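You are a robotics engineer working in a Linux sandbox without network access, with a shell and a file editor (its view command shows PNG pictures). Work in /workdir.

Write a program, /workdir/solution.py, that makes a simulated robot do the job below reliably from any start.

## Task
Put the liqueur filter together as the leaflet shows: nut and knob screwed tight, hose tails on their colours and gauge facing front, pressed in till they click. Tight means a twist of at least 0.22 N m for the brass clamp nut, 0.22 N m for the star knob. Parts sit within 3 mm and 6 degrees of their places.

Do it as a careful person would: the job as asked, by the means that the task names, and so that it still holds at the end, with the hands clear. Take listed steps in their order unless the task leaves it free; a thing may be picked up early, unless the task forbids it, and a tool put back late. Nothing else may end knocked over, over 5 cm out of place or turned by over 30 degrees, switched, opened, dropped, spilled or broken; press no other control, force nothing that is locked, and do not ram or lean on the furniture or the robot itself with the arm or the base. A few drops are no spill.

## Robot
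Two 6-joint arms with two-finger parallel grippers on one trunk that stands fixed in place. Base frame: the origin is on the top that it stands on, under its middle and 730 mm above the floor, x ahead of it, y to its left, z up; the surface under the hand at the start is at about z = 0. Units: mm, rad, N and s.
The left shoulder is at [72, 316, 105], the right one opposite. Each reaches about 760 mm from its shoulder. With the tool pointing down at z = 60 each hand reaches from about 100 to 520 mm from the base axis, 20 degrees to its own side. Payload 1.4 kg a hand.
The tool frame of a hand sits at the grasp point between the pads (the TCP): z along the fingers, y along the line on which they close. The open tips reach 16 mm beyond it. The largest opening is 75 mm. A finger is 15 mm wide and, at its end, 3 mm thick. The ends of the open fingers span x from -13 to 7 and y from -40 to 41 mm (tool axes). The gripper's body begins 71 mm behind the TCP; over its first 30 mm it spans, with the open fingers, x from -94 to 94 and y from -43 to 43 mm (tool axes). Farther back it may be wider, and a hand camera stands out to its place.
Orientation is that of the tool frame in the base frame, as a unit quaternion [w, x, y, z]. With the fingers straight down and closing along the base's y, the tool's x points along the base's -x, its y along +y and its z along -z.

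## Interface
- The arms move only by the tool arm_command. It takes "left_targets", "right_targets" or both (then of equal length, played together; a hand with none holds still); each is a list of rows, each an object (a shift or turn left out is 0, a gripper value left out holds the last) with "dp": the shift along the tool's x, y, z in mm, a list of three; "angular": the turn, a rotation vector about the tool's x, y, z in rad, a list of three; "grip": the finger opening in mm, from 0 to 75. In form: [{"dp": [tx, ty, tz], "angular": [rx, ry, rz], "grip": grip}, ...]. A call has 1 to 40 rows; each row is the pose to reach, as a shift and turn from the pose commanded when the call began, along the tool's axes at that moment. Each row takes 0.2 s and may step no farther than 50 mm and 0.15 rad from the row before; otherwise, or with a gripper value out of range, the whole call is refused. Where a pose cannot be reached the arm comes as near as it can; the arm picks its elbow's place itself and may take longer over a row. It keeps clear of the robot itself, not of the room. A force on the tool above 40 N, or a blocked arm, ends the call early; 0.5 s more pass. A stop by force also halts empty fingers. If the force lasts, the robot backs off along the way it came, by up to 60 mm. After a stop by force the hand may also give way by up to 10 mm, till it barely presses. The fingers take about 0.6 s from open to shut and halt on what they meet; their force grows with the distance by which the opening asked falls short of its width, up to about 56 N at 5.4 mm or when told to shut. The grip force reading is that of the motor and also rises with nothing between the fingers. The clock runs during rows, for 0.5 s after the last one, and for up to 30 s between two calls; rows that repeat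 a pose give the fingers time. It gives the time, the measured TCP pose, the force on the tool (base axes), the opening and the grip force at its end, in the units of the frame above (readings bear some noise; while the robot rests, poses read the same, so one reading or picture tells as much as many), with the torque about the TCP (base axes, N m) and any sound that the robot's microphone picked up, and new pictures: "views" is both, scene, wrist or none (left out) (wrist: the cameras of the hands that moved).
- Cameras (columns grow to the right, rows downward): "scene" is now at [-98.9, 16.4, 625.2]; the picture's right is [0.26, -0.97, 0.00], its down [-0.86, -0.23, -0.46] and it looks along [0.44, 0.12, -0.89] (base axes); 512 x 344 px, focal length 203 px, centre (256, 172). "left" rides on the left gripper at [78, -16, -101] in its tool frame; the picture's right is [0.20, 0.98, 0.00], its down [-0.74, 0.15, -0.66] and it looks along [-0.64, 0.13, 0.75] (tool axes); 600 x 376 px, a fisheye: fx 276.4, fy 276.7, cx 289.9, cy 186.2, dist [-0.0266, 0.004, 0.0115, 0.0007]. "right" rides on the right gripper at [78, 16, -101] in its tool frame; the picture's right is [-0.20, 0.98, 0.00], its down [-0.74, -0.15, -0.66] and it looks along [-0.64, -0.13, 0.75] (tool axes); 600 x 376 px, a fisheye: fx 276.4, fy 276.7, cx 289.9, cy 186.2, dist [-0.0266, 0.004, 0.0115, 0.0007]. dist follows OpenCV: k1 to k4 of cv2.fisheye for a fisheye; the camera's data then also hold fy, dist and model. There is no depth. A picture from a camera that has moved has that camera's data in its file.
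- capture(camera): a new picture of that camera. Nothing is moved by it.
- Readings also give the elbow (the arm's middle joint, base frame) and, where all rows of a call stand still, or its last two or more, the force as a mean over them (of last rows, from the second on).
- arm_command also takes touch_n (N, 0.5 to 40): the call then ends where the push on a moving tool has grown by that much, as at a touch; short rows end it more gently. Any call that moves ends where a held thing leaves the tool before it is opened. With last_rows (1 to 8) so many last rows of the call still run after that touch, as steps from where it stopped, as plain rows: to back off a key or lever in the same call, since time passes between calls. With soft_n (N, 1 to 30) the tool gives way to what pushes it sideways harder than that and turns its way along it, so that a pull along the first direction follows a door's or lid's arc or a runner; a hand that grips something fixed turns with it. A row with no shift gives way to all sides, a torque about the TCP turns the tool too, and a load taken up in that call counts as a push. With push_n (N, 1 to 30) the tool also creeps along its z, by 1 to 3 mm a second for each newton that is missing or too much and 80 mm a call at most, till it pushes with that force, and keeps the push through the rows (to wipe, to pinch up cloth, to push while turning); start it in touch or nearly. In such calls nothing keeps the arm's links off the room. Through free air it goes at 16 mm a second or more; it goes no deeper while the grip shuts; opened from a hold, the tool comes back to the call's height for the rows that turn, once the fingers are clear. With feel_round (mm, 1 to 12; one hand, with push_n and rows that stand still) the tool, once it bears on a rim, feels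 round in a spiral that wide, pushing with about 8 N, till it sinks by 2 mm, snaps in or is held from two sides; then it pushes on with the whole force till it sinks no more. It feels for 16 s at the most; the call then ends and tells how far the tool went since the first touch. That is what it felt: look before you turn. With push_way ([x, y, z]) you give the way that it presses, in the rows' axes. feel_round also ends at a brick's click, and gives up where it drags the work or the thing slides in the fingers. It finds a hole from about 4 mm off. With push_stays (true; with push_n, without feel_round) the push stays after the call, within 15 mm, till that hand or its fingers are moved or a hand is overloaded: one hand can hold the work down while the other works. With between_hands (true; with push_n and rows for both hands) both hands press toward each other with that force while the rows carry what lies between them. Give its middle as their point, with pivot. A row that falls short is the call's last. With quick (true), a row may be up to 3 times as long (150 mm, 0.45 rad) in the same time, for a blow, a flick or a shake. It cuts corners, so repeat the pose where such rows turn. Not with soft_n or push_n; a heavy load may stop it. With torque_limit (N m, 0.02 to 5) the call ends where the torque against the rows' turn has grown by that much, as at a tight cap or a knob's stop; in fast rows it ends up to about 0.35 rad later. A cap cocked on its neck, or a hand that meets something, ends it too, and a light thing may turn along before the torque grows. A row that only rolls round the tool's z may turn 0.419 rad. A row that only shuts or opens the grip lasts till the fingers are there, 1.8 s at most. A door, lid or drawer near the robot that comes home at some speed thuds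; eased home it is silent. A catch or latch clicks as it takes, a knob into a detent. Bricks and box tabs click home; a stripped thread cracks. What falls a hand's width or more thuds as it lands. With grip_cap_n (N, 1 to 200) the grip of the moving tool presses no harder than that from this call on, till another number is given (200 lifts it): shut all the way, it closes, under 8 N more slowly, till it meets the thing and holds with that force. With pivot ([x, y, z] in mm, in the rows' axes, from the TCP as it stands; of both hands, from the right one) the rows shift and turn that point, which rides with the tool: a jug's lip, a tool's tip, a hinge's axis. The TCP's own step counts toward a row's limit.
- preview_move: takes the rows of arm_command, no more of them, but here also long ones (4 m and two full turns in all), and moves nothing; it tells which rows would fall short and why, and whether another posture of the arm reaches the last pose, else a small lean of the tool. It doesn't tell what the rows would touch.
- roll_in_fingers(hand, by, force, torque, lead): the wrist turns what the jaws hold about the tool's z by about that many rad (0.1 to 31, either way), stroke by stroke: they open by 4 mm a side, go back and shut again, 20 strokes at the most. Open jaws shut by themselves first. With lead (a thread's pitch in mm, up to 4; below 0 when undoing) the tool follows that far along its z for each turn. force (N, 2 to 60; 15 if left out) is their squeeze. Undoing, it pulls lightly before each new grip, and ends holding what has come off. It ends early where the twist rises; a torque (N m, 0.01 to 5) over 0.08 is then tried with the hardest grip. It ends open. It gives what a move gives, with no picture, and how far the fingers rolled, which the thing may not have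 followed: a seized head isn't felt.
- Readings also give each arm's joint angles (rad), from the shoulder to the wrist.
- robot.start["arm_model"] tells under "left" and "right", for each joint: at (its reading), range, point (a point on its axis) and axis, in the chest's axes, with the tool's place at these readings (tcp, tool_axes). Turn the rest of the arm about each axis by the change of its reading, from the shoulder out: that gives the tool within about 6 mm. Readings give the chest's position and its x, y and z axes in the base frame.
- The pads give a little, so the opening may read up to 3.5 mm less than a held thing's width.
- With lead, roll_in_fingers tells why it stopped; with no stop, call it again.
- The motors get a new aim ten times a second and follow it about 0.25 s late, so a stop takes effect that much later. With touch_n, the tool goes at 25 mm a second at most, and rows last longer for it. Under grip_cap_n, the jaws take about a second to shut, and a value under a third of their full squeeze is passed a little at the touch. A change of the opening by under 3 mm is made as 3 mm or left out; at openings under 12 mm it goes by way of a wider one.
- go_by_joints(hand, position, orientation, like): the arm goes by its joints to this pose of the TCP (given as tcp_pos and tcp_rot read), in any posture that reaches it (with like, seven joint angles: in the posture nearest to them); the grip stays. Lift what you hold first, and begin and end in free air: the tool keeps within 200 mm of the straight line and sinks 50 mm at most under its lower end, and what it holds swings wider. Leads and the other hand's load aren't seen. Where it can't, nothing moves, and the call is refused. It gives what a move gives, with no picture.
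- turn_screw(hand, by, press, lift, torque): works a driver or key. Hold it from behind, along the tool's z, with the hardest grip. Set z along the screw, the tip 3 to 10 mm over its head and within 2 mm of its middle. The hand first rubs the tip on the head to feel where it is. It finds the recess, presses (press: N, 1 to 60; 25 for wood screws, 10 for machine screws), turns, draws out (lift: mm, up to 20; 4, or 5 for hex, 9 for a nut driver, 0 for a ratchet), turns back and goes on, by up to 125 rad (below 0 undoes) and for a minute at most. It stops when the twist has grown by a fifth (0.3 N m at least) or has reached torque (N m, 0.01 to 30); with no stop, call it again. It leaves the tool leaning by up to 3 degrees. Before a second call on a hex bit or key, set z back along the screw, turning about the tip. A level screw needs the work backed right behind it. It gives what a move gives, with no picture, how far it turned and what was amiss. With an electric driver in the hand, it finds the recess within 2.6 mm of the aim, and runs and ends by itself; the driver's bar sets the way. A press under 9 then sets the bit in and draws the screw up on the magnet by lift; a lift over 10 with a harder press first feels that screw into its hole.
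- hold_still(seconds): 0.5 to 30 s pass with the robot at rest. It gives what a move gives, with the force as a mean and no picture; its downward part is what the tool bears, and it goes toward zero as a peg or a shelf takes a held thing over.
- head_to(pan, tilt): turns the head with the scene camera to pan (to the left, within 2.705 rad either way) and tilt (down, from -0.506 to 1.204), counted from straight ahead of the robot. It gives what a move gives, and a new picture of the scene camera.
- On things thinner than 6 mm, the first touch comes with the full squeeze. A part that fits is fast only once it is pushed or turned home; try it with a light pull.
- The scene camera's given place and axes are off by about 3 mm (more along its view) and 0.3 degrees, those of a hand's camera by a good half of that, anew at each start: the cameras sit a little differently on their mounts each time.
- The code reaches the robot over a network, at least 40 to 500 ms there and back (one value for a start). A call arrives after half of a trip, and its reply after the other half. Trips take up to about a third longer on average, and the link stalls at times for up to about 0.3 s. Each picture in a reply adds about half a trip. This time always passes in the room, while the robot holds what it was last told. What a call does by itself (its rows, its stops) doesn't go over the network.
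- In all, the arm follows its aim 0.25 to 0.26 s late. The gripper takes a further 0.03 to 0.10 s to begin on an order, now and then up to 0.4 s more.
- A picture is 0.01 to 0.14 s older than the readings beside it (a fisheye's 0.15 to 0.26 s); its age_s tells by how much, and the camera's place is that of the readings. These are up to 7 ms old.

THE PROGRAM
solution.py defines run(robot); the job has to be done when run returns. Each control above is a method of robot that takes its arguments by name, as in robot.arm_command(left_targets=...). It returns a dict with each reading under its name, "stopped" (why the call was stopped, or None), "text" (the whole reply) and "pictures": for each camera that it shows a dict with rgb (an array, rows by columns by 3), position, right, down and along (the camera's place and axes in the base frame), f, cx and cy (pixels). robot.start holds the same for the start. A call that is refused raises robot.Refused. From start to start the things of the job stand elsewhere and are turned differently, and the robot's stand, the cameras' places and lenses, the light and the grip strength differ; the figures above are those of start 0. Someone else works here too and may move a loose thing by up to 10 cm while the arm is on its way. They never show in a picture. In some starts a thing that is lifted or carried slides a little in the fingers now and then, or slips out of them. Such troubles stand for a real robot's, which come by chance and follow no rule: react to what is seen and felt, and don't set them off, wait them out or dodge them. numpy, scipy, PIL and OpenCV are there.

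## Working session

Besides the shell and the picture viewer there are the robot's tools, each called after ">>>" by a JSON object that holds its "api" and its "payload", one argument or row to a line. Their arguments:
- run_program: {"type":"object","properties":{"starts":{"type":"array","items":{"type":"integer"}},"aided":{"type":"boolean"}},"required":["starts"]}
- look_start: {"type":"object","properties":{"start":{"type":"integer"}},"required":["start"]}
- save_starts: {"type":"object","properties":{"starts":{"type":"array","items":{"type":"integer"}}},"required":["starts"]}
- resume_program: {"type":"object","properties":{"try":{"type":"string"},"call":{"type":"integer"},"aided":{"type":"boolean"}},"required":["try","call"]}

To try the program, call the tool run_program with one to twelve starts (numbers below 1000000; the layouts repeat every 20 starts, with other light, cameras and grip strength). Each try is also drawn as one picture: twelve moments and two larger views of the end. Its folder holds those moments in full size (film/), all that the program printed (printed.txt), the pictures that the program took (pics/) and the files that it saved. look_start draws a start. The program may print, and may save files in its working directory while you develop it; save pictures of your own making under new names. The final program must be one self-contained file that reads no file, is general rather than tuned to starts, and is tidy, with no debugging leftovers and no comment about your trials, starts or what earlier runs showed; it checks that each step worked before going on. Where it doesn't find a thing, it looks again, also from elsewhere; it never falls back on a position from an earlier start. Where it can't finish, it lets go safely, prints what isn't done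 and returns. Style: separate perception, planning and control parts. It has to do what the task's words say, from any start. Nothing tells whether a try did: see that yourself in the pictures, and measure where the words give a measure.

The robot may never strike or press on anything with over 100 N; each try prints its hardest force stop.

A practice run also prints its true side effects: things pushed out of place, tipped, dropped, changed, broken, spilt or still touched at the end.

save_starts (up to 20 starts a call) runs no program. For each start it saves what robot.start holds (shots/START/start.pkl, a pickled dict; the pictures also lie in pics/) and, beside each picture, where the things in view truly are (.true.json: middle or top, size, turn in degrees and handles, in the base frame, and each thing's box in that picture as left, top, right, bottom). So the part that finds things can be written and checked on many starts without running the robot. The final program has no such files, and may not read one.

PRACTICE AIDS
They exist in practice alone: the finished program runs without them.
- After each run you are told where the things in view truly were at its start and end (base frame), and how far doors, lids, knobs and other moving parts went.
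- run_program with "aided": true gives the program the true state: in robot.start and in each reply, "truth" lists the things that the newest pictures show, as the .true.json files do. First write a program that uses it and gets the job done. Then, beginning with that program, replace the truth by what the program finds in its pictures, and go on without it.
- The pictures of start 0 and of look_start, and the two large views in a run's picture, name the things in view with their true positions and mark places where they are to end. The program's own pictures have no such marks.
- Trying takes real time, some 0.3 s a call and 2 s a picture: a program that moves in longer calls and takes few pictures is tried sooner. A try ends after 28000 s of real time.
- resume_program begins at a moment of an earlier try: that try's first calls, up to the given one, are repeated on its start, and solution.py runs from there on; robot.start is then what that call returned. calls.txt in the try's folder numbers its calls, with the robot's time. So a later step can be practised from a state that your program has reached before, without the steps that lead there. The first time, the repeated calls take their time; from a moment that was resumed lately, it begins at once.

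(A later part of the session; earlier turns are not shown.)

```bash
cd /workdir; cat src/e_control.py src/f_job.py
```

```text
from d_planning import *
# ======================================================================================
# Control
# ======================================================================================


class Link:
    """The robot's calls and its newest readings."""

    def __init__(self, robot):
        self.robot, self.start = robot, robot.start
        self.readings = dict(robot.start)

    def call(self, name, **arguments):
        reply = getattr(self.robot, name)(**arguments)
        self.readings.update(reply)
        return reply


class Arm:
    """Moves one hand. Joint angles and poses are the true ones, as far as they are known."""

    FRICTION = vec(4.5, 10, 10, 7, 5.5, 5.5) * 1e-3
    DITHER = vec(12, 24, 24, 16, 13, 14) * 1e-3
    FADE = (1.1, 0.93, 0.77, 0.62, 0.48, 0.35, 0.22)
    STIFFNESS = vec(78, 80, 80, 12, 10, 10) * 1e3
    BACKLASH = vec(3.0, 0.5, 0.5, 0.5, 2.2, 1.0) * 1e-3

    def __init__(self, link, hand):
        self.link, self.hand = link, hand
        start = link.readings
        self.model = self.chain = Chain(start["arm_model"][hand], vec(*start["chest position"]))
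        self.offset, self.way, self.sag = np.zeros((3, 6))
        self.aim, self.push = self.read_pose, np.zeros(3)
        self.given_mount = self.mount = self.aim.inv @ camera_pose(start["pictures"][hand])
        self.load = self.other = None

    def correct(self, offset, shift):
        start = self.link.start
        self.chain = Chain(start["arm_model"][self.hand], vec(*start["chest position"]) + shift)
        self.offset = offset

    def reading(self, name):
        return self.link.readings[f"{self.hand}_{name}"]

    @property
    def read_pose(self):
        w, x, y, z = self.reading("tcp_rot")
        return Pose(self.reading("tcp_pos"), Rotation.from_quat([x, y, z, w]).as_matrix())

    @property
    def width(self):
        return float(self.reading("grip_width"))

    @property
    def q(self):
        return self.true_joints(self.read_pose)

    @property
    def pose(self):
        return self.chain.pose(self.q)

    def true_joints(self, read_pose):
        q = self.model.solve(read_pose)
        if q is None:
            q = np.delete(self.reading("joint angles"), 2)
        return q + self.offset - self.BACKLASH * self.way

    def room(self, q):
        return self.chain.room(q - self.offset)

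    def joints(self, pose, spare=0.03):
        """The joint angles for a pose, or None if it is out of reach."""
        q = self.chain.solve(pose)
        return q if q is not None and self.room(q) >= spare else None

    def call(self, name, **arguments):
        """One of the robot's own routines, after which the commanded pose is set anew."""
        reply = self.link.call(name, hand=self.hand, **arguments)
        self.resync()
        return reply

    def resync(self):
        self.aim, self.push = self.read_pose, np.zeros(3)
        try:
            self.link.call("go_by_joints", hand=self.hand, position=list(self.reading("tcp_pos")),
                           orientation=list(self.reading("tcp_rot")),
                           like=list(self.reading("joint angles")))
        except self.link.robot.Refused:
            pass

    def send(self, aims, grip=None, **options):
        """Sends commanded poses as rows. The reply tells under "short" if the arm fell short."""
        chain = [self.aim]
        for aim in aims:
            last, step = chain[-1], aim.minus(chain[-1])
            count = int(max(norm(step[:3]) / 48, norm(step[3:]) / 0.145)) + 1
            chain += [last.toward(aim, (i + 1) / count) for i in range(count)]
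        for first in range(1, len(chain), 40):
            batch, rows = chain[first:first + 40], []
            for aim in batch:
                step = self.aim.inv @ aim
                rows.append({"dp": step.p.tolist(), "angular": rotvec(step.R).tolist()})
            if grip is not None:
                rows[0]["grip"] = float(np.clip(grip, 0, 75))
            final = first + 40 >= len(chain)
            extra = {k: v for k, v in options.items() if final or k != "views"}
            reply = self.link.call("arm_command", **{self.hand + "_targets": rows}, **extra)
            self.aim = batch[-1]
            reply["short"] = bool(reply["stopped"]) or any("out of reach" in key for key in reply)
            if reply["short"] or {"push_n", "soft_n"} & set(options):
                self.resync()
                break
        return reply

    def rocking(self, q):
        """The dither's swing of each joint, signed so that the fingertips stay as still as they can."""
        swings = self.DITHER * np.array([(1, *signs) for signs in product((1, -1), repeat=5)])
        tips = self.chain.jacobian(q, self.chain.pose(q)(UP * 20))[:3]
        return swings[np.linalg.norm(swings @ tips.T, axis=1).argmin()]

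    def follow(self, path, pace=35.0, rest=0, push=(0, 0, 0), dither=False, **options):
        """Follows joint waypoints at a pace in mm per row.

        Each joint is led by what it gives under the force with which the tool is to push at the
        end, and by its friction. A dither that fades at the end frees the joints of friction instead.
        """
        path = np.array([self.q, *path])
        poses = [self.chain.pose(q) for q in path]
        steps = np.array([b.minus(a) for a, b in zip(poses, poses[1:])])
        lengths = np.maximum(np.linalg.norm(steps[:, :3], axis=1), np.linalg.norm(steps[:, 3:], axis=1) * 280)
        along, growth = np.r_[0, np.cumsum(lengths + 1e-6)], vec(*push) - self.push
        rows = int(max(along[-1] / pace, norm(growth) / 3)) + 1
        shares = np.r_[0.35, np.arange(1, rows), rows - 0.35, rows] / rows if rows > 1 else np.ones(1)
        swings = np.zeros(len(shares))
        if dither:
            swings = np.repeat([0.75] * (rows // 2) + list(self.FADE) + [0], 2)[:-1]
            swings *= (-1) ** (np.arange(len(swings))[::-1] + 1 >> 1)
            shares = np.minimum(np.arange(1, len(swings) + 1) / rows, 1)
        aims, last, rocking = [], path[0], self.rocking(path[-1])
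        for share, swung in zip(shares, swings):
            q = vec(*[np.interp(share * along[-1], along, angles) for angles in path.T])
            self.way = np.where(np.abs(q - last) > 6e-4, np.sign(q - last), self.way) * (not dither)
            wanted = q - self.offset + (self.FRICTION + self.BACKLASH) * self.way + self.sag + rocking * swung
            wanted += (self.push + growth * share) @ self.chain.jacobian(q)[:3] / self.STIFFNESS
            aims.append(self.model.pose(np.clip(wanted, self.chain.low + 0.004, self.chain.high - 0.004)))
            last = q
        self.push = vec(*push)
        return self.send(aims + aims[-1:] * rest, **options)

    def line(self, goal, pace=15.0, **options):
        """Moves the tool straight to a pose."""
        path = straight(self, self.pose, goal)
        if path is None:
            raise Trouble("a straight move is out of reach")
        return self.follow(path, pace, **options)

    def settle(self, goal, tolerance=1.0, tries=2, pace=8.0, **options):
        """Moves straight to a pose in free air and learns how far the arm sags there."""
        for _ in range(tries):
            reply = self.line(goal, pace, dither=True, **options)
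            if reply["short"]:
                break
            self.sag = np.clip(self.sag + 0.85 * (self.chain.solve(goal) - self.q), -0.035, 0.035)
            if norm(self.pose(UP * 20) - goal(UP * 20)) <= tolerance:
                break
        return reply

    def feel_round(self, radius, force):
        """Lets the robot search for a hole under the tool, pushing straight down."""
        return self.stay(3, push_n=force, feel_round=radius, push_way=(self.pose.R.T @ -UP).tolist())

    def stay(self, rows=1, **options):
        return self.send([self.aim] * rows, **options)

    def view(self, reply=None):
        """The hand camera's picture from a reply, or a new one, with the camera at its true place."""
        reply = reply or self.link.call("capture", camera=self.hand)
        picture = reply["pictures"][self.hand]
        q = self.true_joints(camera_pose(picture) @ self.given_mount.inv)
        tool = self.chain.pose(q)
        return View(picture, tool @ self.mount, [(hand_shape(self.hand, round(self.width)), tool)], tool, q)

    def squeeze(self, force):
        return self.stay(grip=0, grip_cap_n=force)

    def release(self, opening, **options):
        return self.stay(grip=opening, **options)

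    def relax(self):
        """Takes back any push and stays where the tool is."""
        return self.follow([self.q])

    def haul(self, goal):
        """Draws a gripped thing over the table and tells whether it is still in the hand."""
        pull = unit(flat(goal.p - self.pose.p)) * 14
        self.follow([self.q], push=pull)
        for _ in range(int(norm(goal.p - self.pose.p) / 50) + 2):
            rest = flat(goal.p - self.pose.p)
            if norm(rest) < 8:
                break
            stage = goal.shifted(unit(rest) * min(0, 60 - norm(rest)))
            if self.line(stage, 12, push=pull, rest=1)["short"]:
                return False
            note("haul", pull, self.pose.minus(stage) * DEG, self.width, self.reading("ft_force"))
            pull = pull + 0.3 * flat(stage.p - self.pose.p)
            pull *= min(1, 28 / norm(pull))
        self.relax()
        return True
from e_control import *
# ======================================================================================
# The job
# ======================================================================================


class Job:
    def __init__(self, robot):
        self.link, self.world = Link(robot), World()
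        self.arms = [Arm(self.link, hand) for hand in HANDS]
        self.arms[0].other, self.arms[1].other = self.arms[::-1]

    # ---------------------------------------------------------------- moving and looking

    def travel(self, arm, goal, grip=None, **options):
        """Takes the arm to a posture by a free way."""
        space = Space(self.world, arm)
        width = max(arm.width, grip or 0)
        stops = space.route(arm.q, goal, width, arm.load)
        tight = [space.gap(q, width, arm.load) < 27 for q in stops]
        path = []
        for i in range(1, len(stops)):
            path += list(np.linspace(stops[i - 1], stops[i], 13)[1:])
            if i == len(stops) - 1 or tight[i] or tight[i - 1] or tight[i + 1]:
                short = len(path) == 12 and norm(arm.chain.pose(stops[i]).p - arm.pose.p) < 90
                reply = arm.follow(path, 20 if short else 35, grip=grip, **(options if i == len(stops) - 1 else {}))
                if reply["short"]:
                    note("short", reply["stopped"], [k for k in reply if "reach" in k])
                    raise Trouble("the arm was stopped on its way")
                path = []
        return reply

    def park(self, arm):
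        side = 1 if arm.hand == "left" else -1
        space = Space(self.world, arm)
        for azimuth in (45, 25, 0):
            q = arm.joints(radial_pose(arm, side * azimuth, 230, 205, 19))
            if space.gap(q, 75, arm.load) > 25:
                break
        if np.abs(q - arm.q).max() > 0.05:
            self.travel(arm, q)

    def look(self, arm, reply=None, without=None):
        """A hand camera's view, in which the base and what is mounted on it hide other things."""
        view = arm.view(reply)
        view.blockers += [(p.kind.shape, p.pose) for p in self.world.parts
                          if p.mounted and p is not without and p.kind is not BOWL]
        return view

    def survey(self, pan, tilt=1.05):
        picture = self.link.call("head_to", pan=pan, tilt=tilt)["pictures"]["scene"]
        return View(picture, camera_pose(picture))

    # ---------------------------------------------------------------- getting ready

    def raise_arms(self):
        for arm in self.arms:
            goal = arm.joints(radial_pose(arm, 45 if arm.hand == "left" else 0, 230, 205, 19))
            high = raised(arm, arm.q, 200)
            arm.follow([*np.linspace(arm.q, high, 5)[1:], *np.linspace(high, goal, 12)[1:]], grip=75)

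    def locate_base(self):
        for pan in (0, 0.3, -0.3):
            seen = find_base(self.survey(pan))
            if seen:
                self.world.base = Pose(flat(seen.pose.p), spin(UP, seen.pose.yaw))
                return
        raise Trouble("the filter's base is nowhere to be seen")

    def calibrate(self):
        """Finds each hand camera's place and each arm's joint errors from views of the base."""
        sightings, base = [], self.world.base
        for arm in self.arms:
            azimuth, reach = heading(base.p - arm.chain.foot), norm(base.p - arm.chain.foot)
            views, bare = [], [View(self.link.start["pictures"][arm.hand], Pose())]
            for aside, back, height, pitch, roll in ((0, 90, 215, 22, 0), (14, 130, 210, 19, -30), (-10, 40, 225, 29, 25)):
                pose = radial_pose(arm, azimuth + aside, min(reach - back, 470 - back), height, pitch)
                q = arm.joints(Pose(pose.p, pose.R @ spin(UP, -roll)))
                if q is not None:
                    views.append(self.travel(arm, q, rest=1, views="wrist"))
                    bare.append(arm.view(views[-1]))
                    views[-1] = (views[-1], arm.way)
            arm.mount = camera_mount(arm.hand, arm.given_mount, bare)
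            for reply, arm.way in views:
                view = arm.view(reply)
                seen = view.seek(BASE, base, spread(30, 30, 8, 8), 30, range(-8, 9, 2))
                note("cal", arm.hand, round(seen.support, 2), round(seen.share, 2))
                if seen.support > 0.55 and seen.share > 0.5:
                    sightings.append((arm, view, seen))
            self.park(arm)
        errors, self.world.base = arm_errors(self.arms, sightings, base)
        for arm, error in zip(self.arms, errors):
            note("errors", np.degrees(error[0]), error[1])
            arm.correct(*error)

    def see_base(self, view, sigma=spread(3, 2, 0.4, 1.5), reach=6):
        """The base's pose as a hand camera has it, or None."""
        base = self.world.base
        _, start = view.slide(BASE, base, reach, 1 if reach < 8 else 2)
        seen = view.fit(BASE, start, sigma, (5, 4, 3, 2, 2) if reach < 8 else (8, 6, 5, 4, 3, 2, 2), base)
        note("base", round(seen.support, 2), round(seen.share, 2), seen.pose.minus(base) * DEG)
        return seen.pose if seen.support > 0.42 and seen.share > 0.15 else None

    def move_base(self, pose):
        """Takes note that the base, and all that is mounted on it, stands at a pose."""
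        pose = Pose(flat(pose.p), spin(UP, pose.yaw))
        for part in self.world.parts:
            if part.mounted:
                part.pose = pose @ self.world.base.inv @ part.pose
        self.world.base = pose

    def bring_base(self):
        """Slides the base by its sleeve to where the hands can work on it from above."""
        world = self.world
        for _ in range(5):
            spot, gain = base_spot(world, self.arms)
            note("spot", world.base.p, world.base.yaw, spot, gain)
            if gain < 1:
                return
            arm, R = haul_grip(world, self.arms, spot)
            self.park(arm.other)

            ready = arm.joints(sleeve_hold(world.base.p, R).shifted(-R[:, 2] * 80), 0)
            self.move_base(self.see_base(self.look(arm, self.travel(arm, ready, 50, rest=1, views="wrist"))) or world.base)
            arm.settle(sleeve_hold(world.base.p, R), 1.5)
            arm.squeeze(200)
            arm.haul(sleeve_hold(spot, R))
            note("hauled", arm.pose((-4, 0, -6)), arm.width)
            arm.release(60)
            arm.line(arm.pose.shifted(-R[:, 2] * 60 + UP * 60), 25)
            world.base = None
            self.park(arm)
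            self.locate_base()

    # ---------------------------------------------------------------- taking and placing

    def see_part(self, view, part, reach=10):
        """Looks for a loose part where it should be and updates its pose."""
        seen = track(view, part, part.pose, reach)
        note("see", part.kind.name, seen.score, seen.support, seen.share, seen.pose.minus(part.pose) * DEG)
        keep(view, [(part.kind.shape, seen.pose)])
        if seen.support < 0.5:
            raise Trouble(f"the {part.kind.name} is not where it was")
        part.pose = seen.pose

    def see_load(self, arm, view):
        """Measures how the held part sits in the hand."""
        load = arm.load
        seen = track_load(view, load)
        pose = view.tool.inv @ seen.pose
        note("load", seen.support, seen.share, pose.minus(load.pose) * DEG)
        keep(view, [(load.kind.shape, seen.pose)])
        if seen.support > 0.45:
            load.pose = like(load, pose)
        return seen.support > 0.45

    def take(self, arm, part, grasp):
        def target(back=0.0):
            return part.pose @ grasp.tool @ Pose(-UP * back)

        reply = self.travel(arm, arm.joints(target(APPROACH), 0), grasp.opening, rest=1, views="wrist")
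        self.see_part(self.look(arm, reply), part)
        self.see_part(self.look(arm, arm.settle(target(26), 3, views="wrist")), part, 6)
        arm.line(target(), 5, dither=True)
        held = arm.pose.inv @ part.pose
        note("at", arm.pose.minus(target()) * DEG)
        arm.squeeze(part.kind.squeeze)
        note("width", arm.width, arm.reading("grip_force"))
        if not -5 < arm.width - grasp.width < 4:
            raise Trouble(f"the fingers missed the {part.kind.name}")
        self.world.parts.remove(part)
        part.pose, arm.load = centred(held, grasp), part
        reply = arm.line(arm.pose.shifted(UP * 25), 10, rest=1, views="wrist")
        self.see_load(arm, self.look(arm, reply))

    def aim(self, arm, reply, seat):
        """Measures the load and the base in one view; gives a seat on the base as that view has it."""
        view = self.look(arm, reply)
        self.see_load(arm, view)
        if arm.load.kind is not BOWL:
            view.blockers.append((arm.load.kind.shape, view.tool @ arm.load.pose))
        seen = self.see_base(view, spread(6, 2, 0.4, 3), 14)
        keep(view, [(BASE, seen or self.world.base)])
        if seen is None:
            raise Trouble("the base is not where it was")
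        self.move_base(seen)
        return seen @ seat

    def line_up(self, arm, seat, height):
        """Steers the load by sight to a height over a seat on the base; gives the seat as last seen."""
        load, seen = arm.load, self.aim(arm, None, seat)
        for _ in range(4):
            reply = arm.settle(seen.shifted(UP * height) @ load.pose.inv, tries=1, views="wrist")
            seen = self.aim(arm, reply, seat)
            off = (arm.pose @ load.pose).minus(seen.shifted(UP * height))
            note("off", off * DEG)
            if norm(off[:2]) < 1.0 and abs(off[2]) < 2 and norm(off[3:]) < 0.04:
                break
        return seen

    def thread_on(self, part, height, drop):
        """Takes a part and lets it down over the rod."""
        goal = rod_goal(self.world.base, height, drop)
        cost, grasp, arm = min(((*best_transfer(Space(self.world, arm), part, goal), arm) for arm in self.arms),
                               key=lambda option: option[0])
        if grasp is None:
            raise Trouble(f"the {part.kind.name} is out of reach")
        note("plan", part.kind.name, arm.hand, round(cost, 2), grasp.family)
        self.park(arm.other)
        self.take(arm, part, grasp)
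        opening = min(grasp.width + 10, 75)
        way = placing(Space(self.world, arm), part.pose, opening, goal)
        seat, release = way.seat, way.release

        def lower(z, **options):
            target = seat.shifted(UP * z) @ part.pose.inv
            arm.settle(target, 0.6, part.pose.p, 2, pace=10)
            note("down", round(z), arm.pose(part.pose.p) - target(part.pose.p), arm.reading("ft_force"))

        reply = self.travel(arm, arm.joints(seat.shifted(UP * goal.entry) @ part.pose.inv, 0), rest=1, views="wrist")
        start = goal.entry
        if part.kind is BOWL:
            lower(start)
            start, reply = 42, None
            lower(start)
        seat = self.aim(arm, reply, seat)
        for z in (start, start - 22, SLEEVE_TOP + 3 - height, release):
            if z >= release and z <= start:
                lower(z)
        keep(self.look(arm), [(part.kind.shape, arm.pose @ part.pose)])
        arm.release(opening)
        part.pose, part.mounted, arm.load = self.world.base @ Pose(UP * height), True, None
        self.world.parts.append(part)
        view = self.look(arm, arm.line(arm.pose.shifted(-arm.pose.axis * 40), rest=1, views="wrist"), part)
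        seen = refit(view, part.kind, part.pose, spread(2, 6, 5, 8), 8)
        note("placed", round(seen.support, 2), round(seen.share, 2), seen.pose.minus(part.pose) * DEG)
        keep(view, [(part.kind.shape, part.pose)])
        return arm

    def tighten(self, part, seat, height):
        """Screws a part down stroke by stroke, with the tool's point at a height, till it is tight."""
        world = self.world
        arm = min(self.arms, key=lambda arm: abs(norm(world.base.p - arm.chain.foot) - 260))
        azimuth, axis = heading(world.base.p - arm.chain.foot), world.base.p
        self.park(arm.other)

        def at(angle, lift=0.0, pitch=0):
            return Pose(axis + UP * (height + lift), hand_turn(azimuth + angle, pitch))

        def angle():
            return wrap(heading(-arm.pose.R[:, 0]) - azimuth)

        def arc(end, sink=0.0):
            count = int(abs(end - angle()) / 5) + 1
            path = [arm.joints(at(a, -z), -0.02) for a, z in np.linspace((angle(), 0), (end, sink), count + 1)[1:]]
            if any(q is None for q in path):
                raise Trouble(f"the {part.kind.name} cannot be turned where it is")
            return path

        view = self.look(arm, self.travel(arm, arm.joints(at(0, 35, 14), 0), 58, rest=1, views="wrist"))
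        seen = self.see_base(view, spread(6, 2, 0.4, 3), 14)
        keep(view, [(BASE, seen or world.base)])
        axis = seen(UP * height) - UP * height
        arm.settle(at(0), 1.0)
        for _ in range(26):
            arm.follow(arc(90), 40)
            arm.squeeze(15)
            reply = arm.follow(arc(-90, 1.5), 30, torque_limit=0.2)
            note("stroke", round(angle()), arm.width, reply["stopped"], arm.reading("ft_force"), arm.reading("wrist_torque")[2])
            arm.release(50)
            if reply["stopped"]:
                arm.follow(arc(30), 40)
                arm.squeeze(200)
                idle = arm.reading("wrist_torque")[2]
                for step in np.arange(28, -30, -2.0):
                    arm.follow([arm.joints(at(step), -0.02)], rest=2)
                    twist = arm.reading("wrist_torque")[2]
                    note("twist", round(angle(), 1), idle, twist, arm.width)
                    if twist > TWIST[part.kind]:
                        break
                arm.relax()
                arm.release(58)
                if twist > TWIST[part.kind]:
                    break
        arm.follow(arc(0), 40)
        part.pose = world.base @ Pose(UP * seat)
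        view = self.look(arm, arm.line(at(0, 35, 14), rest=1, views="wrist"), part)
        keep(view, [(part.kind.shape, part.pose)])


TWIST = {NUT: 0.5, KNOB: 1.2}
```

```bash
cd /workdir; cat devrun.py solution.py show.py ds.py; ls; ls tries | tail -50
```

```text
"""Development wrapper: notes, kept pictures, truth-based stand-ins."""
import sys,builtins,pickle,time,traceback; sys.path.insert(0,"/workdir/src"); sys.path.insert(0,"/workdir")
import numpy as np,cv2
np.set_printoptions(precision=1,suppress=True,linewidth=200)
LOG=[]; KEPT=[]; CLOCK=[None]
def note(*a):
    t=CLOCK[0].readings['t'] if CLOCK[0] else 0
    LOG.append('%5.0f '%t+' '.join('%.2f'%x if isinstance(x,float) else str(x) for x in a))
def keep(v,items=(),tag=''):
    KEPT.append((len(LOG),tag,v.picture,(v.pose.p,v.pose.R),[v.project(p(v.visible_edges(s,p)[0])) for s,p in items]))
    LOG.append('      [pic %d]'%(len(KEPT)-1))
builtins.note=note; builtins.keep=keep; builtins.DEG=np.array([1,1,1,57.3,57.3,57.3])
from f_job import *
NAMES={'bowl seal':SEAL,'drain disc':DISC,'filter pad':PAD,'brass clamp nut':NUT,'star knob':KNOB,'filter bowl':BOWL,'blue hose tail':BLUE,'yellow hose tail':YELLOW,'pressure gauge':GAUGE}
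def truth_world(job,T):
    w=job.world; w.parts=[]; w.boards=[]
    for x in T:
        k=NAMES.get(x['name']); c=np.array(x['centre'])
        if k:
            R=spin(UP,x['yaw']+30*(k is KNOB))@spin(EY,x['tilt'] if x['tilt']>45 else 0); w.parts.append(Part(k,Pose(c-R@k.shape.ball[0],R)))
        elif x['name'].endswith(' board'):
            P=Pose(flat(c),spin(UP,x['yaw'])); w.boards.append((Shape().block(x['size'][0]/2,x['size'][1]/2,0,8,8),P))
            if x['name']=='bowl board':
                w.wall=P((130,0,0))[1]-130; w.rack=(Shape().block(90,15,8,20.5),P@Pose((0,-85,0)))
def gather(job):
    T=list(job.link.start['truth'])
    for pan in(0.55,-0.5,0):
        for x in job.link.call('head_to',pan=pan,tilt=1.05).get('truth',[]):
            if not any(y['name']==x['name'] and norm(np.array(y['centre'])-x['centre'])<3 for y in T): T.append(x)
    return T
TRACE=[]; _call=Link.call
def traced(self,name,**k):
    r=_call(self,name,**k); h=k.get('hand') or ('left' if 'left_targets' in k else 'right' if 'right_targets' in k else None)
    if h:
        odd={a:b for a,b in r.items() if not a.startswith(('left_','right_','chest','head')) and 'allow a turn' not in a and a not in('t','text','pictures','truth','stopped')}
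        TRACE.append('%d %.1f %s %s n%d %s -> p%s w%.1f g%.0f F%s T%s %s %s'%(len(TRACE),r['t'],name[:4],h[0],len(k.get(h+'_targets',[])),{a:b for a,b in k.items() if 'targets' not in a and a not in('hand','like','position','orientation','views')} or '',np.array(r[h+'_tcp_pos']),r[h+'_grip_width'],r[h+'_grip_force'],np.array(r[h+'_ft_force']),r[h+'_wrist_torque'],r['stopped'] or '',odd or ''))
    else: TRACE.append('%d %s'%(len(TRACE),name))
    return r
Link.call=traced
LAGS=[]; _follow=Arm.follow
def followed(self,path,*a,**k):
    q0=self.q; r=_follow(self,path,*a,**k); c,m=self.model.solve(self.aim),self.model.solve(self.read_pose)
    if not r['short'] and not self.push.any() and c is not None and m is not None: LAGS.append((self.hand,r['t'],self.way.copy(),c-m,self.q,q0,np.array(path[-1]),self.load and self.load.kind.name,k.get('rest',0),self.sag.copy()))
    return r
Arm.follow=followed
def checkpoint(job,name):
    pk=lambda p:p and (p.kind.name,p.pose,p.mounted); w=job.world
    st={k:v for k,v in job.link.start.items() if k!='truth'}
    pickle.dump((st,{k:v for k,v in job.link.readings.items() if k not in('truth','pictures')},[{k:(pk(v) if k=='load' else v) for k,v in vars(a).items() if k not in('link','other')} for a in job.arms],{**vars(w),'parts':[pk(p) for p in w.parts]}),open(name+'.ck','wb'))
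    print('checkpoint',name,'t',job.link.readings['t']); note('checkpoint',name)
def restore(robot,path):
    st,rd,A,W=pickle.load(open(path,'rb')); now=robot.start; up=lambda p:p and Part([k for k in KINDS if k.name==p[0]][0],p[1],p[2])
    class R: start=st
    job=Job(R); job.link.robot=robot; job.link.readings.update(rd); job.link.readings.update(now)
    for a,d in zip(job.arms,A): vars(a).update(d); a.load=up(a.load)
    vars(job.world).update(W); job.world.parts=[up(p) for p in W['parts']]; return job
def resumed(path): return lambda body: guarded(body,path)
def guarded(body,path=None):
    def run(robot):
        job=restore(robot,path) if path else Job(robot); CLOCK[0]=job.link; t0=time.process_time()
        try: body(job)
        except Exception: note(traceback.format_exc()); print(traceback.format_exc()[-500:])
        open('trace.txt','w').write('\n'.join(TRACE)+'\n'); open('log.txt','w').write('\n'.join(LOG)+'\n'); pickle.dump(LAGS,open('lags.pkl','wb')); pickle.dump(KEPT,open('kept.pkl','wb')); print('cpu %.0f'%(time.process_time()-t0))
    return run
import sys; sys.path.insert(0,"/workdir")
from devrun import *
@resumed('/workdir/runs/031_start9/knobtight.ck')
def run(job):
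    w=job.world
    for a in job.arms: a.sag=np.zeros(6)
    def one(k): return min((p for p in job.world.parts if p.kind is k and not p.mounted),key=lambda p:p.pose.p[0])
    TB=Pose((169.2,-12.4,0),spin(UP,-88))
    for kind,name in ((BLUE,'blue'),(GAUGE,'gauge')):
        k=one(kind); port=TB(PORTS[kind.name])
        def tr(tag,r0={}):
            r=job.link.call('capture',camera=arm.hand); x=[x for x in r['truth'] if name in x['name']][0]
            c=vec(*x['centre'][:2],x['foot_top_z'][0]+12)
            note(tag,'true',c-port,x['yaw'],x['tilt'],'est',arm.pose(k.pose.p)-seat.p,arm.reading('ft_force'),arm.width,r0.get('stopped'),[(a,b) for a,b in r0.items() if 'sound' in a or 'micro' in a or 'went' in a or ('click' in str(b) and a!='text')])
            return c
        goal=Goal([w.base@Pose(PORTS[kind.name],spin(UP,a)) for a in (range(0,360,15) if kind.round else (0,))],24)
        cost,grasp,arm=min(((*best_transfer(Space(w,arm),k,goal),arm) for arm in job.arms),key=lambda o:o[0])
        note('plan',name,arm.hand,cost,grasp and grasp.family)
        job.park(arm.other); job.take(arm,k,grasp); arm.squeeze(200)
        way=placing(Space(w,arm),k.pose,grasp.width+10,goal); seat=way.seat
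        reply=job.travel(arm,arm.joints(seat.shifted(UP*32)@k.pose.inv,0),rest=1,views='wrist')
        seat=job.line_up(arm,w.base.inv@seat,17); tr('aligned'); checkpoint(job,name)
        tr('down',arm.line(seat.shifted(UP*3)@k.pose.inv,1.2,dither=True))
        if arm.pose(k.pose.p)[2]-seat.p[2]>9: tr('felt',arm.feel_round(4,10))
        P=arm.pose
        for f in (4,8,12,16,20,24,28):
            r=arm.line(P,push=(0,0,-f),rest=2); c=tr('push%d'%f,r)
            if r.get('heard'): note(r['heard']); break
        keep(job.look(arm),[(kind.shape,arm.pose@k.pose)])
        arm.relax(); arm.release(grasp.width+12); tr('released')
        k.pose,k.mounted,arm.load=w.base@Pose(PORTS[kind.name]),True,None; w.parts.append(k)
        arm.follow([raised(arm,arm.q,arm.pose.p[2]+50)],15); checkpoint(job,name+'in')
"""show.py RUN pics [cols size crop]: sheet of kept pictures with overlays"""
import sys,glob,pickle,cv2,numpy as np
from dev import sheet
def show(specs,cols=4,size=400,R=None,marks=True):
    ims=[]
    for spec in specs.split('+'):
        run,idx=spec.split(':'); d=sorted(glob.glob(f'/workdir/runs/{run.replace("s","_start")}'))[-1]; K=pickle.load(open(d+'/kept.pkl','rb'))
        for i in (range(len(K)) if idx=='all' else [j for a in idx.split(',') for j in (range(int(a.split('-')[0]),min(len(K),int(a.split('-')[-1])+1)))]):
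            _,tag,P,_,U=K[i]; rgb=P['rgb']; A=np.vstack(U) if U and sum(map(len,U)) else None
            c=(A.min(0)+A.max(0))/2 if A is not None else np.array([290,200.]); r=R or (max(50,(A.max(0)-A.min(0)).max()*.8) if A is not None else 190)
            k=size/2/r; M=np.array([[k,0,size/2-k*c[0]],[0,k,size/2-k*c[1]]]); im=cv2.warpAffine(rgb,M,(size,size),flags=cv2.INTER_CUBIC)
            if A is not None and marks:
                for u in A[::2]*k+M[:,2]: cv2.circle(im,tuple((u*4).round().astype(int)),3,(255,0,255),-1,cv2.LINE_AA,2)
            cv2.putText(im,f'{run}:{i} {tag}',(3,14),0,.45,(255,255,0),1,cv2.LINE_AA); ims.append(im)
    sheet(ims,min(cols,len(ims)),'/workdir/v/a.png')
if __name__=='__main__':
    a=sys.argv[1:]; show(a[0],*[int(x) for x in a[1:]])
import sys; sys.path.insert(0,'/workdir/src'); sys.path.insert(0,'/workdir')
import pickle,glob,cv2,numpy as np
from dev import sheet
np.set_printoptions(precision=2,suppress=True,linewidth=170)
RUNS={4:'010_start4',**{s:f'011_start{s}' for s in(25,27,36,39,31,53)}}
def load(s): return pickle.load(open(f'/workdir/runs/{RUNS[s]}/log.pkl','rb'))
from e_control import *
class FakeLink:
    def __init__(s,st): s.readings=dict(st); s.robot=s; s.start=st
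def arms(st):
    l=FakeLink(st); return l,{h:Arm(l,h) for h in HANDS}
def mkview(l,A,e):
    tag,h,w,r=e; l.readings.update(r)
    if h=='scene': return View(r['pictures'][h],camera_pose(r['pictures'][h]))
    A[h].way=w; return A[h].view(r)
def draw(v,items,k=3,col=(255,0,255)):
    im=cv2.resize(v.rgb,None,fx=k,fy=k,interpolation=cv2.INTER_CUBIC)
    for shape,pose in items:
        P,T,_=v.visible_edges(shape,pose)
        for u in (v.project(pose(P))+.5)*k-.5: cv2.circle(im,tuple((u*4).round().astype(int)),3,col,-1,cv2.LINE_AA,2)
    return im
def crop(v,items,at,R,size=360):
    k=size/2/R; u=v.project(at); im=draw(v,items,k)
    return cv2.getRectSubPix(im,(size,size),tuple(((u+.5)*k).tolist()))
__pycache__
cal.pkl
dev.py
devrun.py
ds.py
dscal.pkl
fitdims.py
obs.pkl
pics
runs
shots
show.py
solution.py
src
start0
t1.py
t10.py
t11.py
t12.py
t13.py
t14.py
t15.py
t16.py
t17.py
t18.py
t19.py
t2.py
t20.py
t21.py
t3.py
t4.py
t5.py
t6.py
t7.py
t8.py
t9.py
t_eng.py
truth0.pkl
vls: cannot access 'tries': No such file or directory
```

```bash
cd /workdir; cat t15.py; echo ------; cat t16.py; echo -----; cat dev.py; ls runs; ls shots | head -30; ls shots/0; cat runs/035_start9/log.txt | cut -c1-220 | head -90
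```

```text
from fitdims import *
import time
NAMES={'seal':'bowl seal','clamp nut':'brass clamp nut','bowl':'filter bowl','blue tail':'blue hose tail','yellow tail':'yellow hose tail','gauge':'pressure gauge'}
ims=[]
for s in [int(a) for a in sys.argv[1].split(',')]:
    T,V,b=calibrated(s)
    for K in KINDS:
        if len(sys.argv)>2 and K.name not in sys.argv[2].split(','): continue
        tr=[np.array(x['centre']) for x in T if x['name']==NAMES.get(K.name,K.name)]
        t0=time.time(); hit={};miss={};fp=[]
        for i,(tag,h,v) in enumerate(V):
            if h=='scene' and i!=4: continue
            v.blockers=v.blockers[:1 if h!='scene' else 0]+[(BASE,b)]
            F=find_parts(v,K); c='scene' if h=='scene' else 'near' if tag not in('survey','cal') else 'far'
            ok=set()
            for f in F:
                m=f.pose(K.shape.ball[0]); d=[norm(m-t) for t in tr]
                if d and min(d)<(22 if h=='scene' else 14): ok.add(int(np.argmin(d))); hit.setdefault(c,[]).append(f.score)
                else: fp.append((i,round(f.score,2),m.round().tolist(),round(min(d,default=-1)))); ims.append(crop(v,[(K.shape,f.pose)],m,K.shape.ball[1]*v.focal[0]/norm(m-v.pose.p)*1.6,160))
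            for j,t in enumerate(tr):
                if j not in ok and v.shows(t+np.vstack([circle(K.shape.ball[1],0,8)])).all() and (h=='scene' or norm(t-v.pose.p)<380):
                    miss.setdefault(c,[]).append((i,round(norm(t-v.pose.p)))); im=crop(v,[],t,K.shape.ball[1]*v.focal[0]/norm(t-v.pose.p)*1.6,160); im[:6]=(255,0,0); cv2.putText(im,f'{s}/{i}',(2,20),0,.5,(255,0,0),1); ims.append(im)
        print(s,K.name,'%.1fs'%((time.time()-t0)/len(V)),{c:(len(x),round(min(x),2)) for c,x in hit.items()},'MISS',miss,'FP',len(fp),fp[:3])
if ims: sheet(ims[:60],10,'v/a.png')
------
from devrun import *
import ds
for s in (4,27,36,39,53):
    st,T,log=ds.load(s)
    class R: start=st
    job=Job(R); truth_world(job,T); b=T[0]; job.world.base=Pose(flat(b['centre']),spin(UP,b['yaw'])); t0=time.time()
    for a,az in zip(job.arms,(45,0)):
        P=radial_pose(a,az,230,205,19); x,y,z,w=Rotation.from_matrix(P.R).as_quat(); job.link.readings.update({a.hand+'_tcp_pos':P.p,a.hand+'_tcp_rot':[w,x,y,z]})
    legs=base_spot(job.world,job.arms); print(s,job.world.base.p,b['yaw'],legs,'%.1fs'%(time.time()-t0),[round(norm(legs[-1]-a.chain.foot)) for a in job.arms]); job.move_base(Pose(legs[-1],job.world.base.R))
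    for k,h,d in((SEAL,DECK,32),(DISC,BOSS_TOP,47),(PAD,63,37),(NUT,105,8),(BOWL,BOWL_SEAT,10),(KNOB,KNOB_SEAT,10)):
        for p in [p for p in job.world.parts if p.kind is k]:
            t0=time.time(); g=rod_goal(job.world.base,h,d)
            c,gr,a=min(((*best_transfer(Space(job.world,a),p,g),a) for a in job.arms),key=lambda o:o[0])
            w=gr and placing(Space(job.world,a,p),gr.tool.inv,gr.width+10,g)
            print('  ',k.name,p.pose.p,a.hand,'%.2f'%c,gr and (gr.family,round(w.release)),'%.1fs'%(time.time()-t0))
-----
import numpy as np, pickle, cv2
from scipy.spatial.transform import Rotation as Rot
np.set_printoptions(precision=2,suppress=True,linewidth=160)
def qR(q): return Rot.from_quat([q[1],q[2],q[3],q[0]]).as_matrix()
def Rq(R):
    x,y,z,w=Rot.from_matrix(R).as_quat(); return [float(w),float(x),float(y),float(z)]
def rv(R): return Rot.from_matrix(R).as_rotvec()
def Rv(v): return Rot.from_rotvec(v).as_matrix()
DOWN=np.diag([-1.,1,-1])
def ori(yaw=0,pitch=0,roll=0):
    "yaw about base z, fingers leaned outward by pitch, then roll about tool z (deg)"
    return Rv([0,0,np.radians(yaw)])@Rv([0,-np.radians(pitch),0])@DOWN@Rv([0,0,np.radians(roll)])
class Kin:
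    def __init__(s,m,chest):
        k=[0,1,3,4,5,6]; s.k=k
        s.q0=np.array(m['at'])[k]; s.lim=np.array(m['range'])[k]
        s.p=np.array(m['point'])[k]+chest; s.a=np.array(m['axis'])[k]; s.a/=np.linalg.norm(s.a,axis=1)[:,None]
        s.tcp=np.array(m['tcp'])+chest; s.R=Rot.from_matrix(np.array(m['tool_axes']).T).as_matrix()
    def fk(s,q,jac=False):
        R=np.eye(3); t=np.zeros(3); P=[];A=[]
        for i in range(6):
            P.append(R@s.p[i]+t); A.append(R@s.a[i])
            Ri=Rv(s.a[i]*(q[i]-s.q0[i])); t=R@(s.p[i]-Ri@s.p[i])+t; R=R@Ri
        p=R@s.tcp+t
        if jac:
            P=np.array(P);A=np.array(A)
            return p,R@s.R,np.vstack([np.cross(A,p-P).T,A.T]),P
        return p,R@s.R
    def ik(s,p,R,q=None):
        q=np.array(s.q0 if q is None else q,float); W=np.array([1,1,1,200,200,200.])
        for it in range(60):
            pp,RR,J,_=s.fk(q,True); e=np.r_[p-pp,rv(R@RR.T)]*W
            if np.linalg.norm(e)<0.05: break
            J=J*W[:,None]; d=np.linalg.solve(J.T@J+25*np.eye(6),J.T@e)
            q=np.clip(q+d*min(1,0.4/np.abs(d).max()),s.lim[:,0],s.lim[:,1])
        return q,np.linalg.norm(e)
class Bot:
    def __init__(s,robot):
        s.r=robot; s.last=dict(robot.start); s.log=[]; s.n=0; s.verbose=False
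        s.cmd={h:s.pose(h) for h in('left','right')}
        if 'arm_model' in robot.start:
            s.kin={h:Kin(robot.start['arm_model'][h],np.array(robot.start['chest position'])) for h in('left','right')}
    def pose(s,h): return np.array(s.last[h+'_tcp_pos']),qR(s.last[h+'_tcp_rot'])
    def call(s,name,tag='',**k):
        r=getattr(s.r,name)(**k); s.last.update(r); s.log.append((name,tag,k,r,{h:(c[0].copy(),c[1].copy()) for h,c in s.cmd.items()})); return r
    def move(s,h,p=None,R=None,grip=None,step=30,astep=0.12,hold=0,tag='',**k):
        p0,R0=s.cmd[h]; p=p0 if p is None else np.array(p,float); R=R0 if R is None else R
        d=R0.T@(p-p0); w=rv(R0.T@R); n=int(max(1,np.ceil(np.linalg.norm(d)/step),np.ceil(np.linalg.norm(w)/astep)))
        if n+hold>40:
            s.move(h,(p+p0)/2,R0@Rv(w/2),grip,step,astep); return s.move(h,p,R,grip,step,astep,hold,tag,**k)
        rows=[dict(dp=list(d*min(1,i/n)),angular=list(w*min(1,i/n))) for i in range(1,n+1+hold)]
        if grip is not None:
            for r in rows: r['grip']=grip
        s.cmd[h]=(p,R)
        r=s.call('arm_command',tag,**{h+'_targets':rows},**k)
        pm,Rm=s.pose(h)
        bad=[v for kk,v in r.items() if 'out of reach' in kk]
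        if bad or r['stopped']: s.cmd[h]=(pm,Rm); print('   RESYNC',bad)
        if s.verbose: print(f"{tag} t={r['t']} {h} cmd",p,'err',pm-p,'rot',np.degrees(rv(Rm@R.T)),'F',r[h+'_ft_force'],'g',r[h+'_grip_width'],r['stopped'] or '')
        return r
    def go(s,h,p,pitch,roll=0,yaw=None,**k):
        R=ori(az(h,p) if yaw is None else yaw,pitch,roll)
        e=s.kin[h].ik(np.array(p,float),R)[1]
        if e>0.5: print('unreach',p,pitch,e); return
        return s.move(h,p,R,**k)
    def save(s): pickle.dump((s.r.start,s.log),open('log.pkl','wb'))
def ray(P,uv):
    uv=np.asarray(uv,float); x=(uv[...,0]-P['cx'])/P['f']; y=(uv[...,1]-P['cy'])/P.get('fy',P['f'])
    if 'dist' in P:
        k=P['dist']; td=np.hypot(x,y)+1e-12; t=td.copy()
        for _ in range(8): t=td/(1+k[0]*t**2+k[1]*t**4+k[2]*t**6+k[3]*t**8)
        d=np.stack([x/td*np.sin(t),y/td*np.sin(t),np.cos(t)],-1)
    else: d=np.stack([x,y,np.ones_like(x)],-1)
    return d@np.array([P['right'],P['down'],P['along']])
def proj(P,X):
    c=(np.asarray(X,float)-P['position'])@np.array([P['right'],P['down'],P['along']]).T
    if 'dist' in P:
        k=P['dist']; r=np.hypot(c[...,0],c[...,1])+1e-12; t=np.arctan2(r,c[...,2]); s=t*(1+k[0]*t**2+k[1]*t**4+k[2]*t**6+k[3]*t**8)/r
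    else: s=1/c[...,2]
    return np.stack([c[...,0]*s*P['f']+P['cx'],c[...,1]*s*P.get('fy',P['f'])+P['cy']],-1)
def onz(P,uv,z):
    d=ray(P,uv); return P['position']+d*((z-P['position'][2])/d[...,2])[...,None]
CAM={'left':np.array([78,-16,-101.]),'right':np.array([78,16,-101.])}
AX={'left':np.array([60,300.]),'right':np.array([60,-300.])}
def az(h,p): return np.degrees(np.arctan2(p[1]-AX[h][1],p[0]-AX[h][0]))
def sheet(ims,cols,path,scale=1):
    ims=[cv2.resize(i,None,fx=scale,fy=scale,interpolation=cv2.INTER_CUBIC) if scale!=1 else i for i in ims]
    while len(ims)%cols: ims.append(ims[0]*0)
    cv2.imwrite(path,np.vstack([np.hstack(ims[i:i+cols]) for i in range(0,len(ims),cols)])[...,::-1])
002_start5
003_start0
004_start0
005_start0
006_start5
007_start5
008_start14
008_start25
008_start9
009_start14
010_start4
011_start25
011_start27
011_start31
011_start36
011_start39
011_start53
012_start9
013_start9
014_start9
015_start13
015_start5
015_start9
016_start9
017_start9
018_start9
019_start9
020_start9
021_start9
022_start9
023_start9
024_start9
025_start9
026_start9
027_start9
028_start9
029_start9
030_start9
031_start9
032_start9
033_start13
033_start9
034_start9
035_start9
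0
1
10
11
12
13
14
15
16
17
18
19
2
3
4
5
6
7
8
9
pics
start.pkl
 1138 plan blue right 1.83 (0, 9)
 1145 see blue tail 0.86 0.98 1.00 [ 1.1 -1.6 -2.1 -0.1  0.1  0. ]
      [pic 0]
 1150 see blue tail 0.85 0.98 1.00 [-0.8  1.5 -1.4 -2.2  0.5  0. ]
      [pic 1]
 1155 at [-0.  -0.2  0.1 -0.1  0.1 -0.1]
 1157 width 23.20 26.80
 1159 load 0.97 0.61 [ 1.6 -0.4 -0.8 -0.1 -0.   0. ]
      [pic 2]
 1168 load 0.86 0.61 [ 0.3  0.1 -0.4 -0.2  0.  -0. ]
      [pic 3]
 1168 base 0.68 0.32 [-3.1 -1.2  3.6  0.2 -0.2  0.5]
      [pic 4]
 1173 load 0.79 0.61 [ 0.2 -0.  -0.4  0.1 -0.2 -0. ]
      [pic 5]
 1173 base 0.59 0.30 [ 0.5  0.8  3.1  0.6 -0.5 -0.7]
      [pic 6]
 1173 off [-0.6 -2.9 -1.7 -0.6  0.   0.8]
 1177 load 0.83 0.61 [ 0.  0. -0.  0. -0.  0.]
      [pic 7]
 1177 base 0.61 0.31 [ 0.2 -0.1  3.5  0.2 -0.6 -0.3]
      [pic 8]
 1177 off [ 0.4  0.7  3.8  0.6 -0.   0.4]
 1182 load 0.81 0.61 [ 0.3  0.  -0.2  0.   0.1  0. ]
      [pic 9]
 1182 base 0.57 0.31 [-0.5  0.4  3.2  0.3 -0.7 -0. ]
      [pic 10]
 1182 off [ 0.4 -0.2  1.3  0.1  0.1 -0. ]
 1182 aligned true [ 0.6  0.3 18. ] -104.00 2 est [ 0.4 -0.2 18.3] [-0.5, 2.1, 0.4] 23.00 None []
 1182 checkpoint blue
 1189 down true [ 0.6 -0.7  9. ] -104.00 2 est [-0.4 -0.8  8.1] [1.7, -0.3, 2.1] 23.00 None []
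 1192 push4 true [ 0.6 -0.7  9. ] -104.00 2 est [-0.9 -0.8  7.9] [0.8, -0.6, 3.5] 23.00 None []
 1195 push8 true [ 0.6 -0.7  8. ] -104.00 2 est [-0.8 -0.8  6.4] [-0.9, 0.8, 6.0] 23.00 None []
 1197 push12 true [ 0.6 -0.7  6. ] -104.00 2 est [-1.3 -0.7  4.2] [-0.4, -0.5, 6.9] 23.00 None []
 1200 push16 true [ 0.6 -0.7  5. ] -104.00 2 est [-0.7 -0.8  2.9] [-0.8, 2.5, 10.9] 23.00 None []
 1203 push20 true [ 0.6 -0.7  4. ] -104.00 2 est [-1.1 -1.   2. ] [0.0, 0.4, 11.4] 23.00 None []
 1205 push24 true [ 0.6 -0.7  4. ] -104.00 2 est [-1.3 -0.9  0.6] [0.5, -2.2, 16.7] 23.00 None []
 1208 push28 true [0.6 0.3 0. ] -104.00 1 est [-1.2 -0.7 -3.1] [-0.2, 2.4, 20.2] 23.00 None []
 1208 snap
      [pic 11]
 1214 released true [0.6 0.3 0. ] -104.00 1 est [-1.1 -0.5 -0.5] [0.4, 2.4, 1.2] 35.90 None []
 1217 checkpoint bluein
 1217 plan gauge right 1.19 (-10, 90)
 1224 see gauge 0.92 0.91 1.00 [-3.7 -1.8 -2.  -0.   0.6  0.4]
      [pic 12]
 1229 see gauge 0.90 0.91 1.00 [ 0.3 -0.1  0.5  0.  -0.  -0.1]
      [pic 13]
 1234 at [-0.2 -0.5 -0.2 -0.1 -0.  -0. ]
 1236 width 44.00 26.30
 1238 load 0.82 0.89 [-0.1 -0.1  0.1 -0.3  0.3 -0.1]
      [pic 14]
 1246 load 0.81 0.88 [-0.   0.5  0.  -0.6  0.  -0.3]
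      [pic 15]
 1246 base 0.68 0.43 [-1.8 -1.6  3.   0.  -0.6  0.8]
      [pic 16]
 1252 load 0.84 0.88 [ 0.   0.2  0.1 -0.4  0.1  0. ]
      [pic 17]
 1252 base 0.67 0.44 [-0.1  0.4  3.2  0.1 -0.3  0. ]
      [pic 18]
 1252 off [ 2.2  0.4 -1.2  0.5 -0.5 -0.2]
 1256 load 0.84 0.89 [ 0.2  0.3 -0.1 -0.4  0.2 -0. ]
      [pic 19]
 1256 base 0.69 0.43 [-0.2  0.2  3.6  0.1 -0.7 -0. ]
      [pic 20]
 1256 off [ 0.6 -0.2 -2.   0.2  0.4  0.3]
 1260 load 0.86 0.89 [ 0.1  0.   0.  -0.1  0.1  0.1]
      [pic 21]
 1260 base 0.69 0.41 [-0.1 -0.3  3.4  0.1 -0.7  0. ]
      [pic 22]
 1260 off [ 0.5 -0.1 -0.6 -0.1  0.3 -0.5]
 1260 aligned true [-0.4  0.5 18. ] -89.00 1 est [ 0.5 -0.1 16.4] [-0.3, 0.1, -0.5] 44.00 None []
 1260 checkpoint gauge
 1267 down true [-0.4  0.5  8. ] -88.00 2 est [0.1 0.6 6.4] [-1.6, -3.1, -1.7] 44.00 None []
 1270 push4 true [-0.4  0.5  6. ] -88.00 2 est [0.8 0.1 4.3] [-0.7, -1.4, -0.2] 44.00 None []
 1273 push8 true [-0.4  0.5  2. ] -88.00 2 est [ 2.2 -0.5 -0.4] [-1.4, 0.3, -0.4] 44.00 None []
 1275 push12 true [-0.4  0.5  2. ] -88.00 2 est [ 2.5 -0.7 -1.8] [-0.4, -1.5, 3.3] 44.00 None []
 1278 push16 true [-0.4  0.5  1. ] -88.00 2 est [ 2.7 -0.5 -2.6] [-2.6, -0.5, 7.0] 44.00 None []
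 1281 push20 true [-0.4 -0.5  1. ] -88.00 2 est [ 2.9 -0.7 -3.7] [-1.0, 2.2, 12.5] 44.00 None []
 1284 push24 true [-0.4  0.5  1. ] -88.00 2 est [ 3.1 -0.7 -4.2] [-0.4, -2.3, 13.9] 44.00 None []
 1286 push28 true [0.6 0.5 1. ] -88.00 0 est [ 3.8 -1.2 -5.8] [-1.7, -0.9, 16.7] 44.00 None []
 1286 snap
      [pic 23]
 1292 released true [0.6 0.5 1. ] -88.00 0 est [ 2.1 -1.  -2.2] [-0.1, -0.5, -1.4] 57.00 None []
 1295 checkpoint gaugein
```

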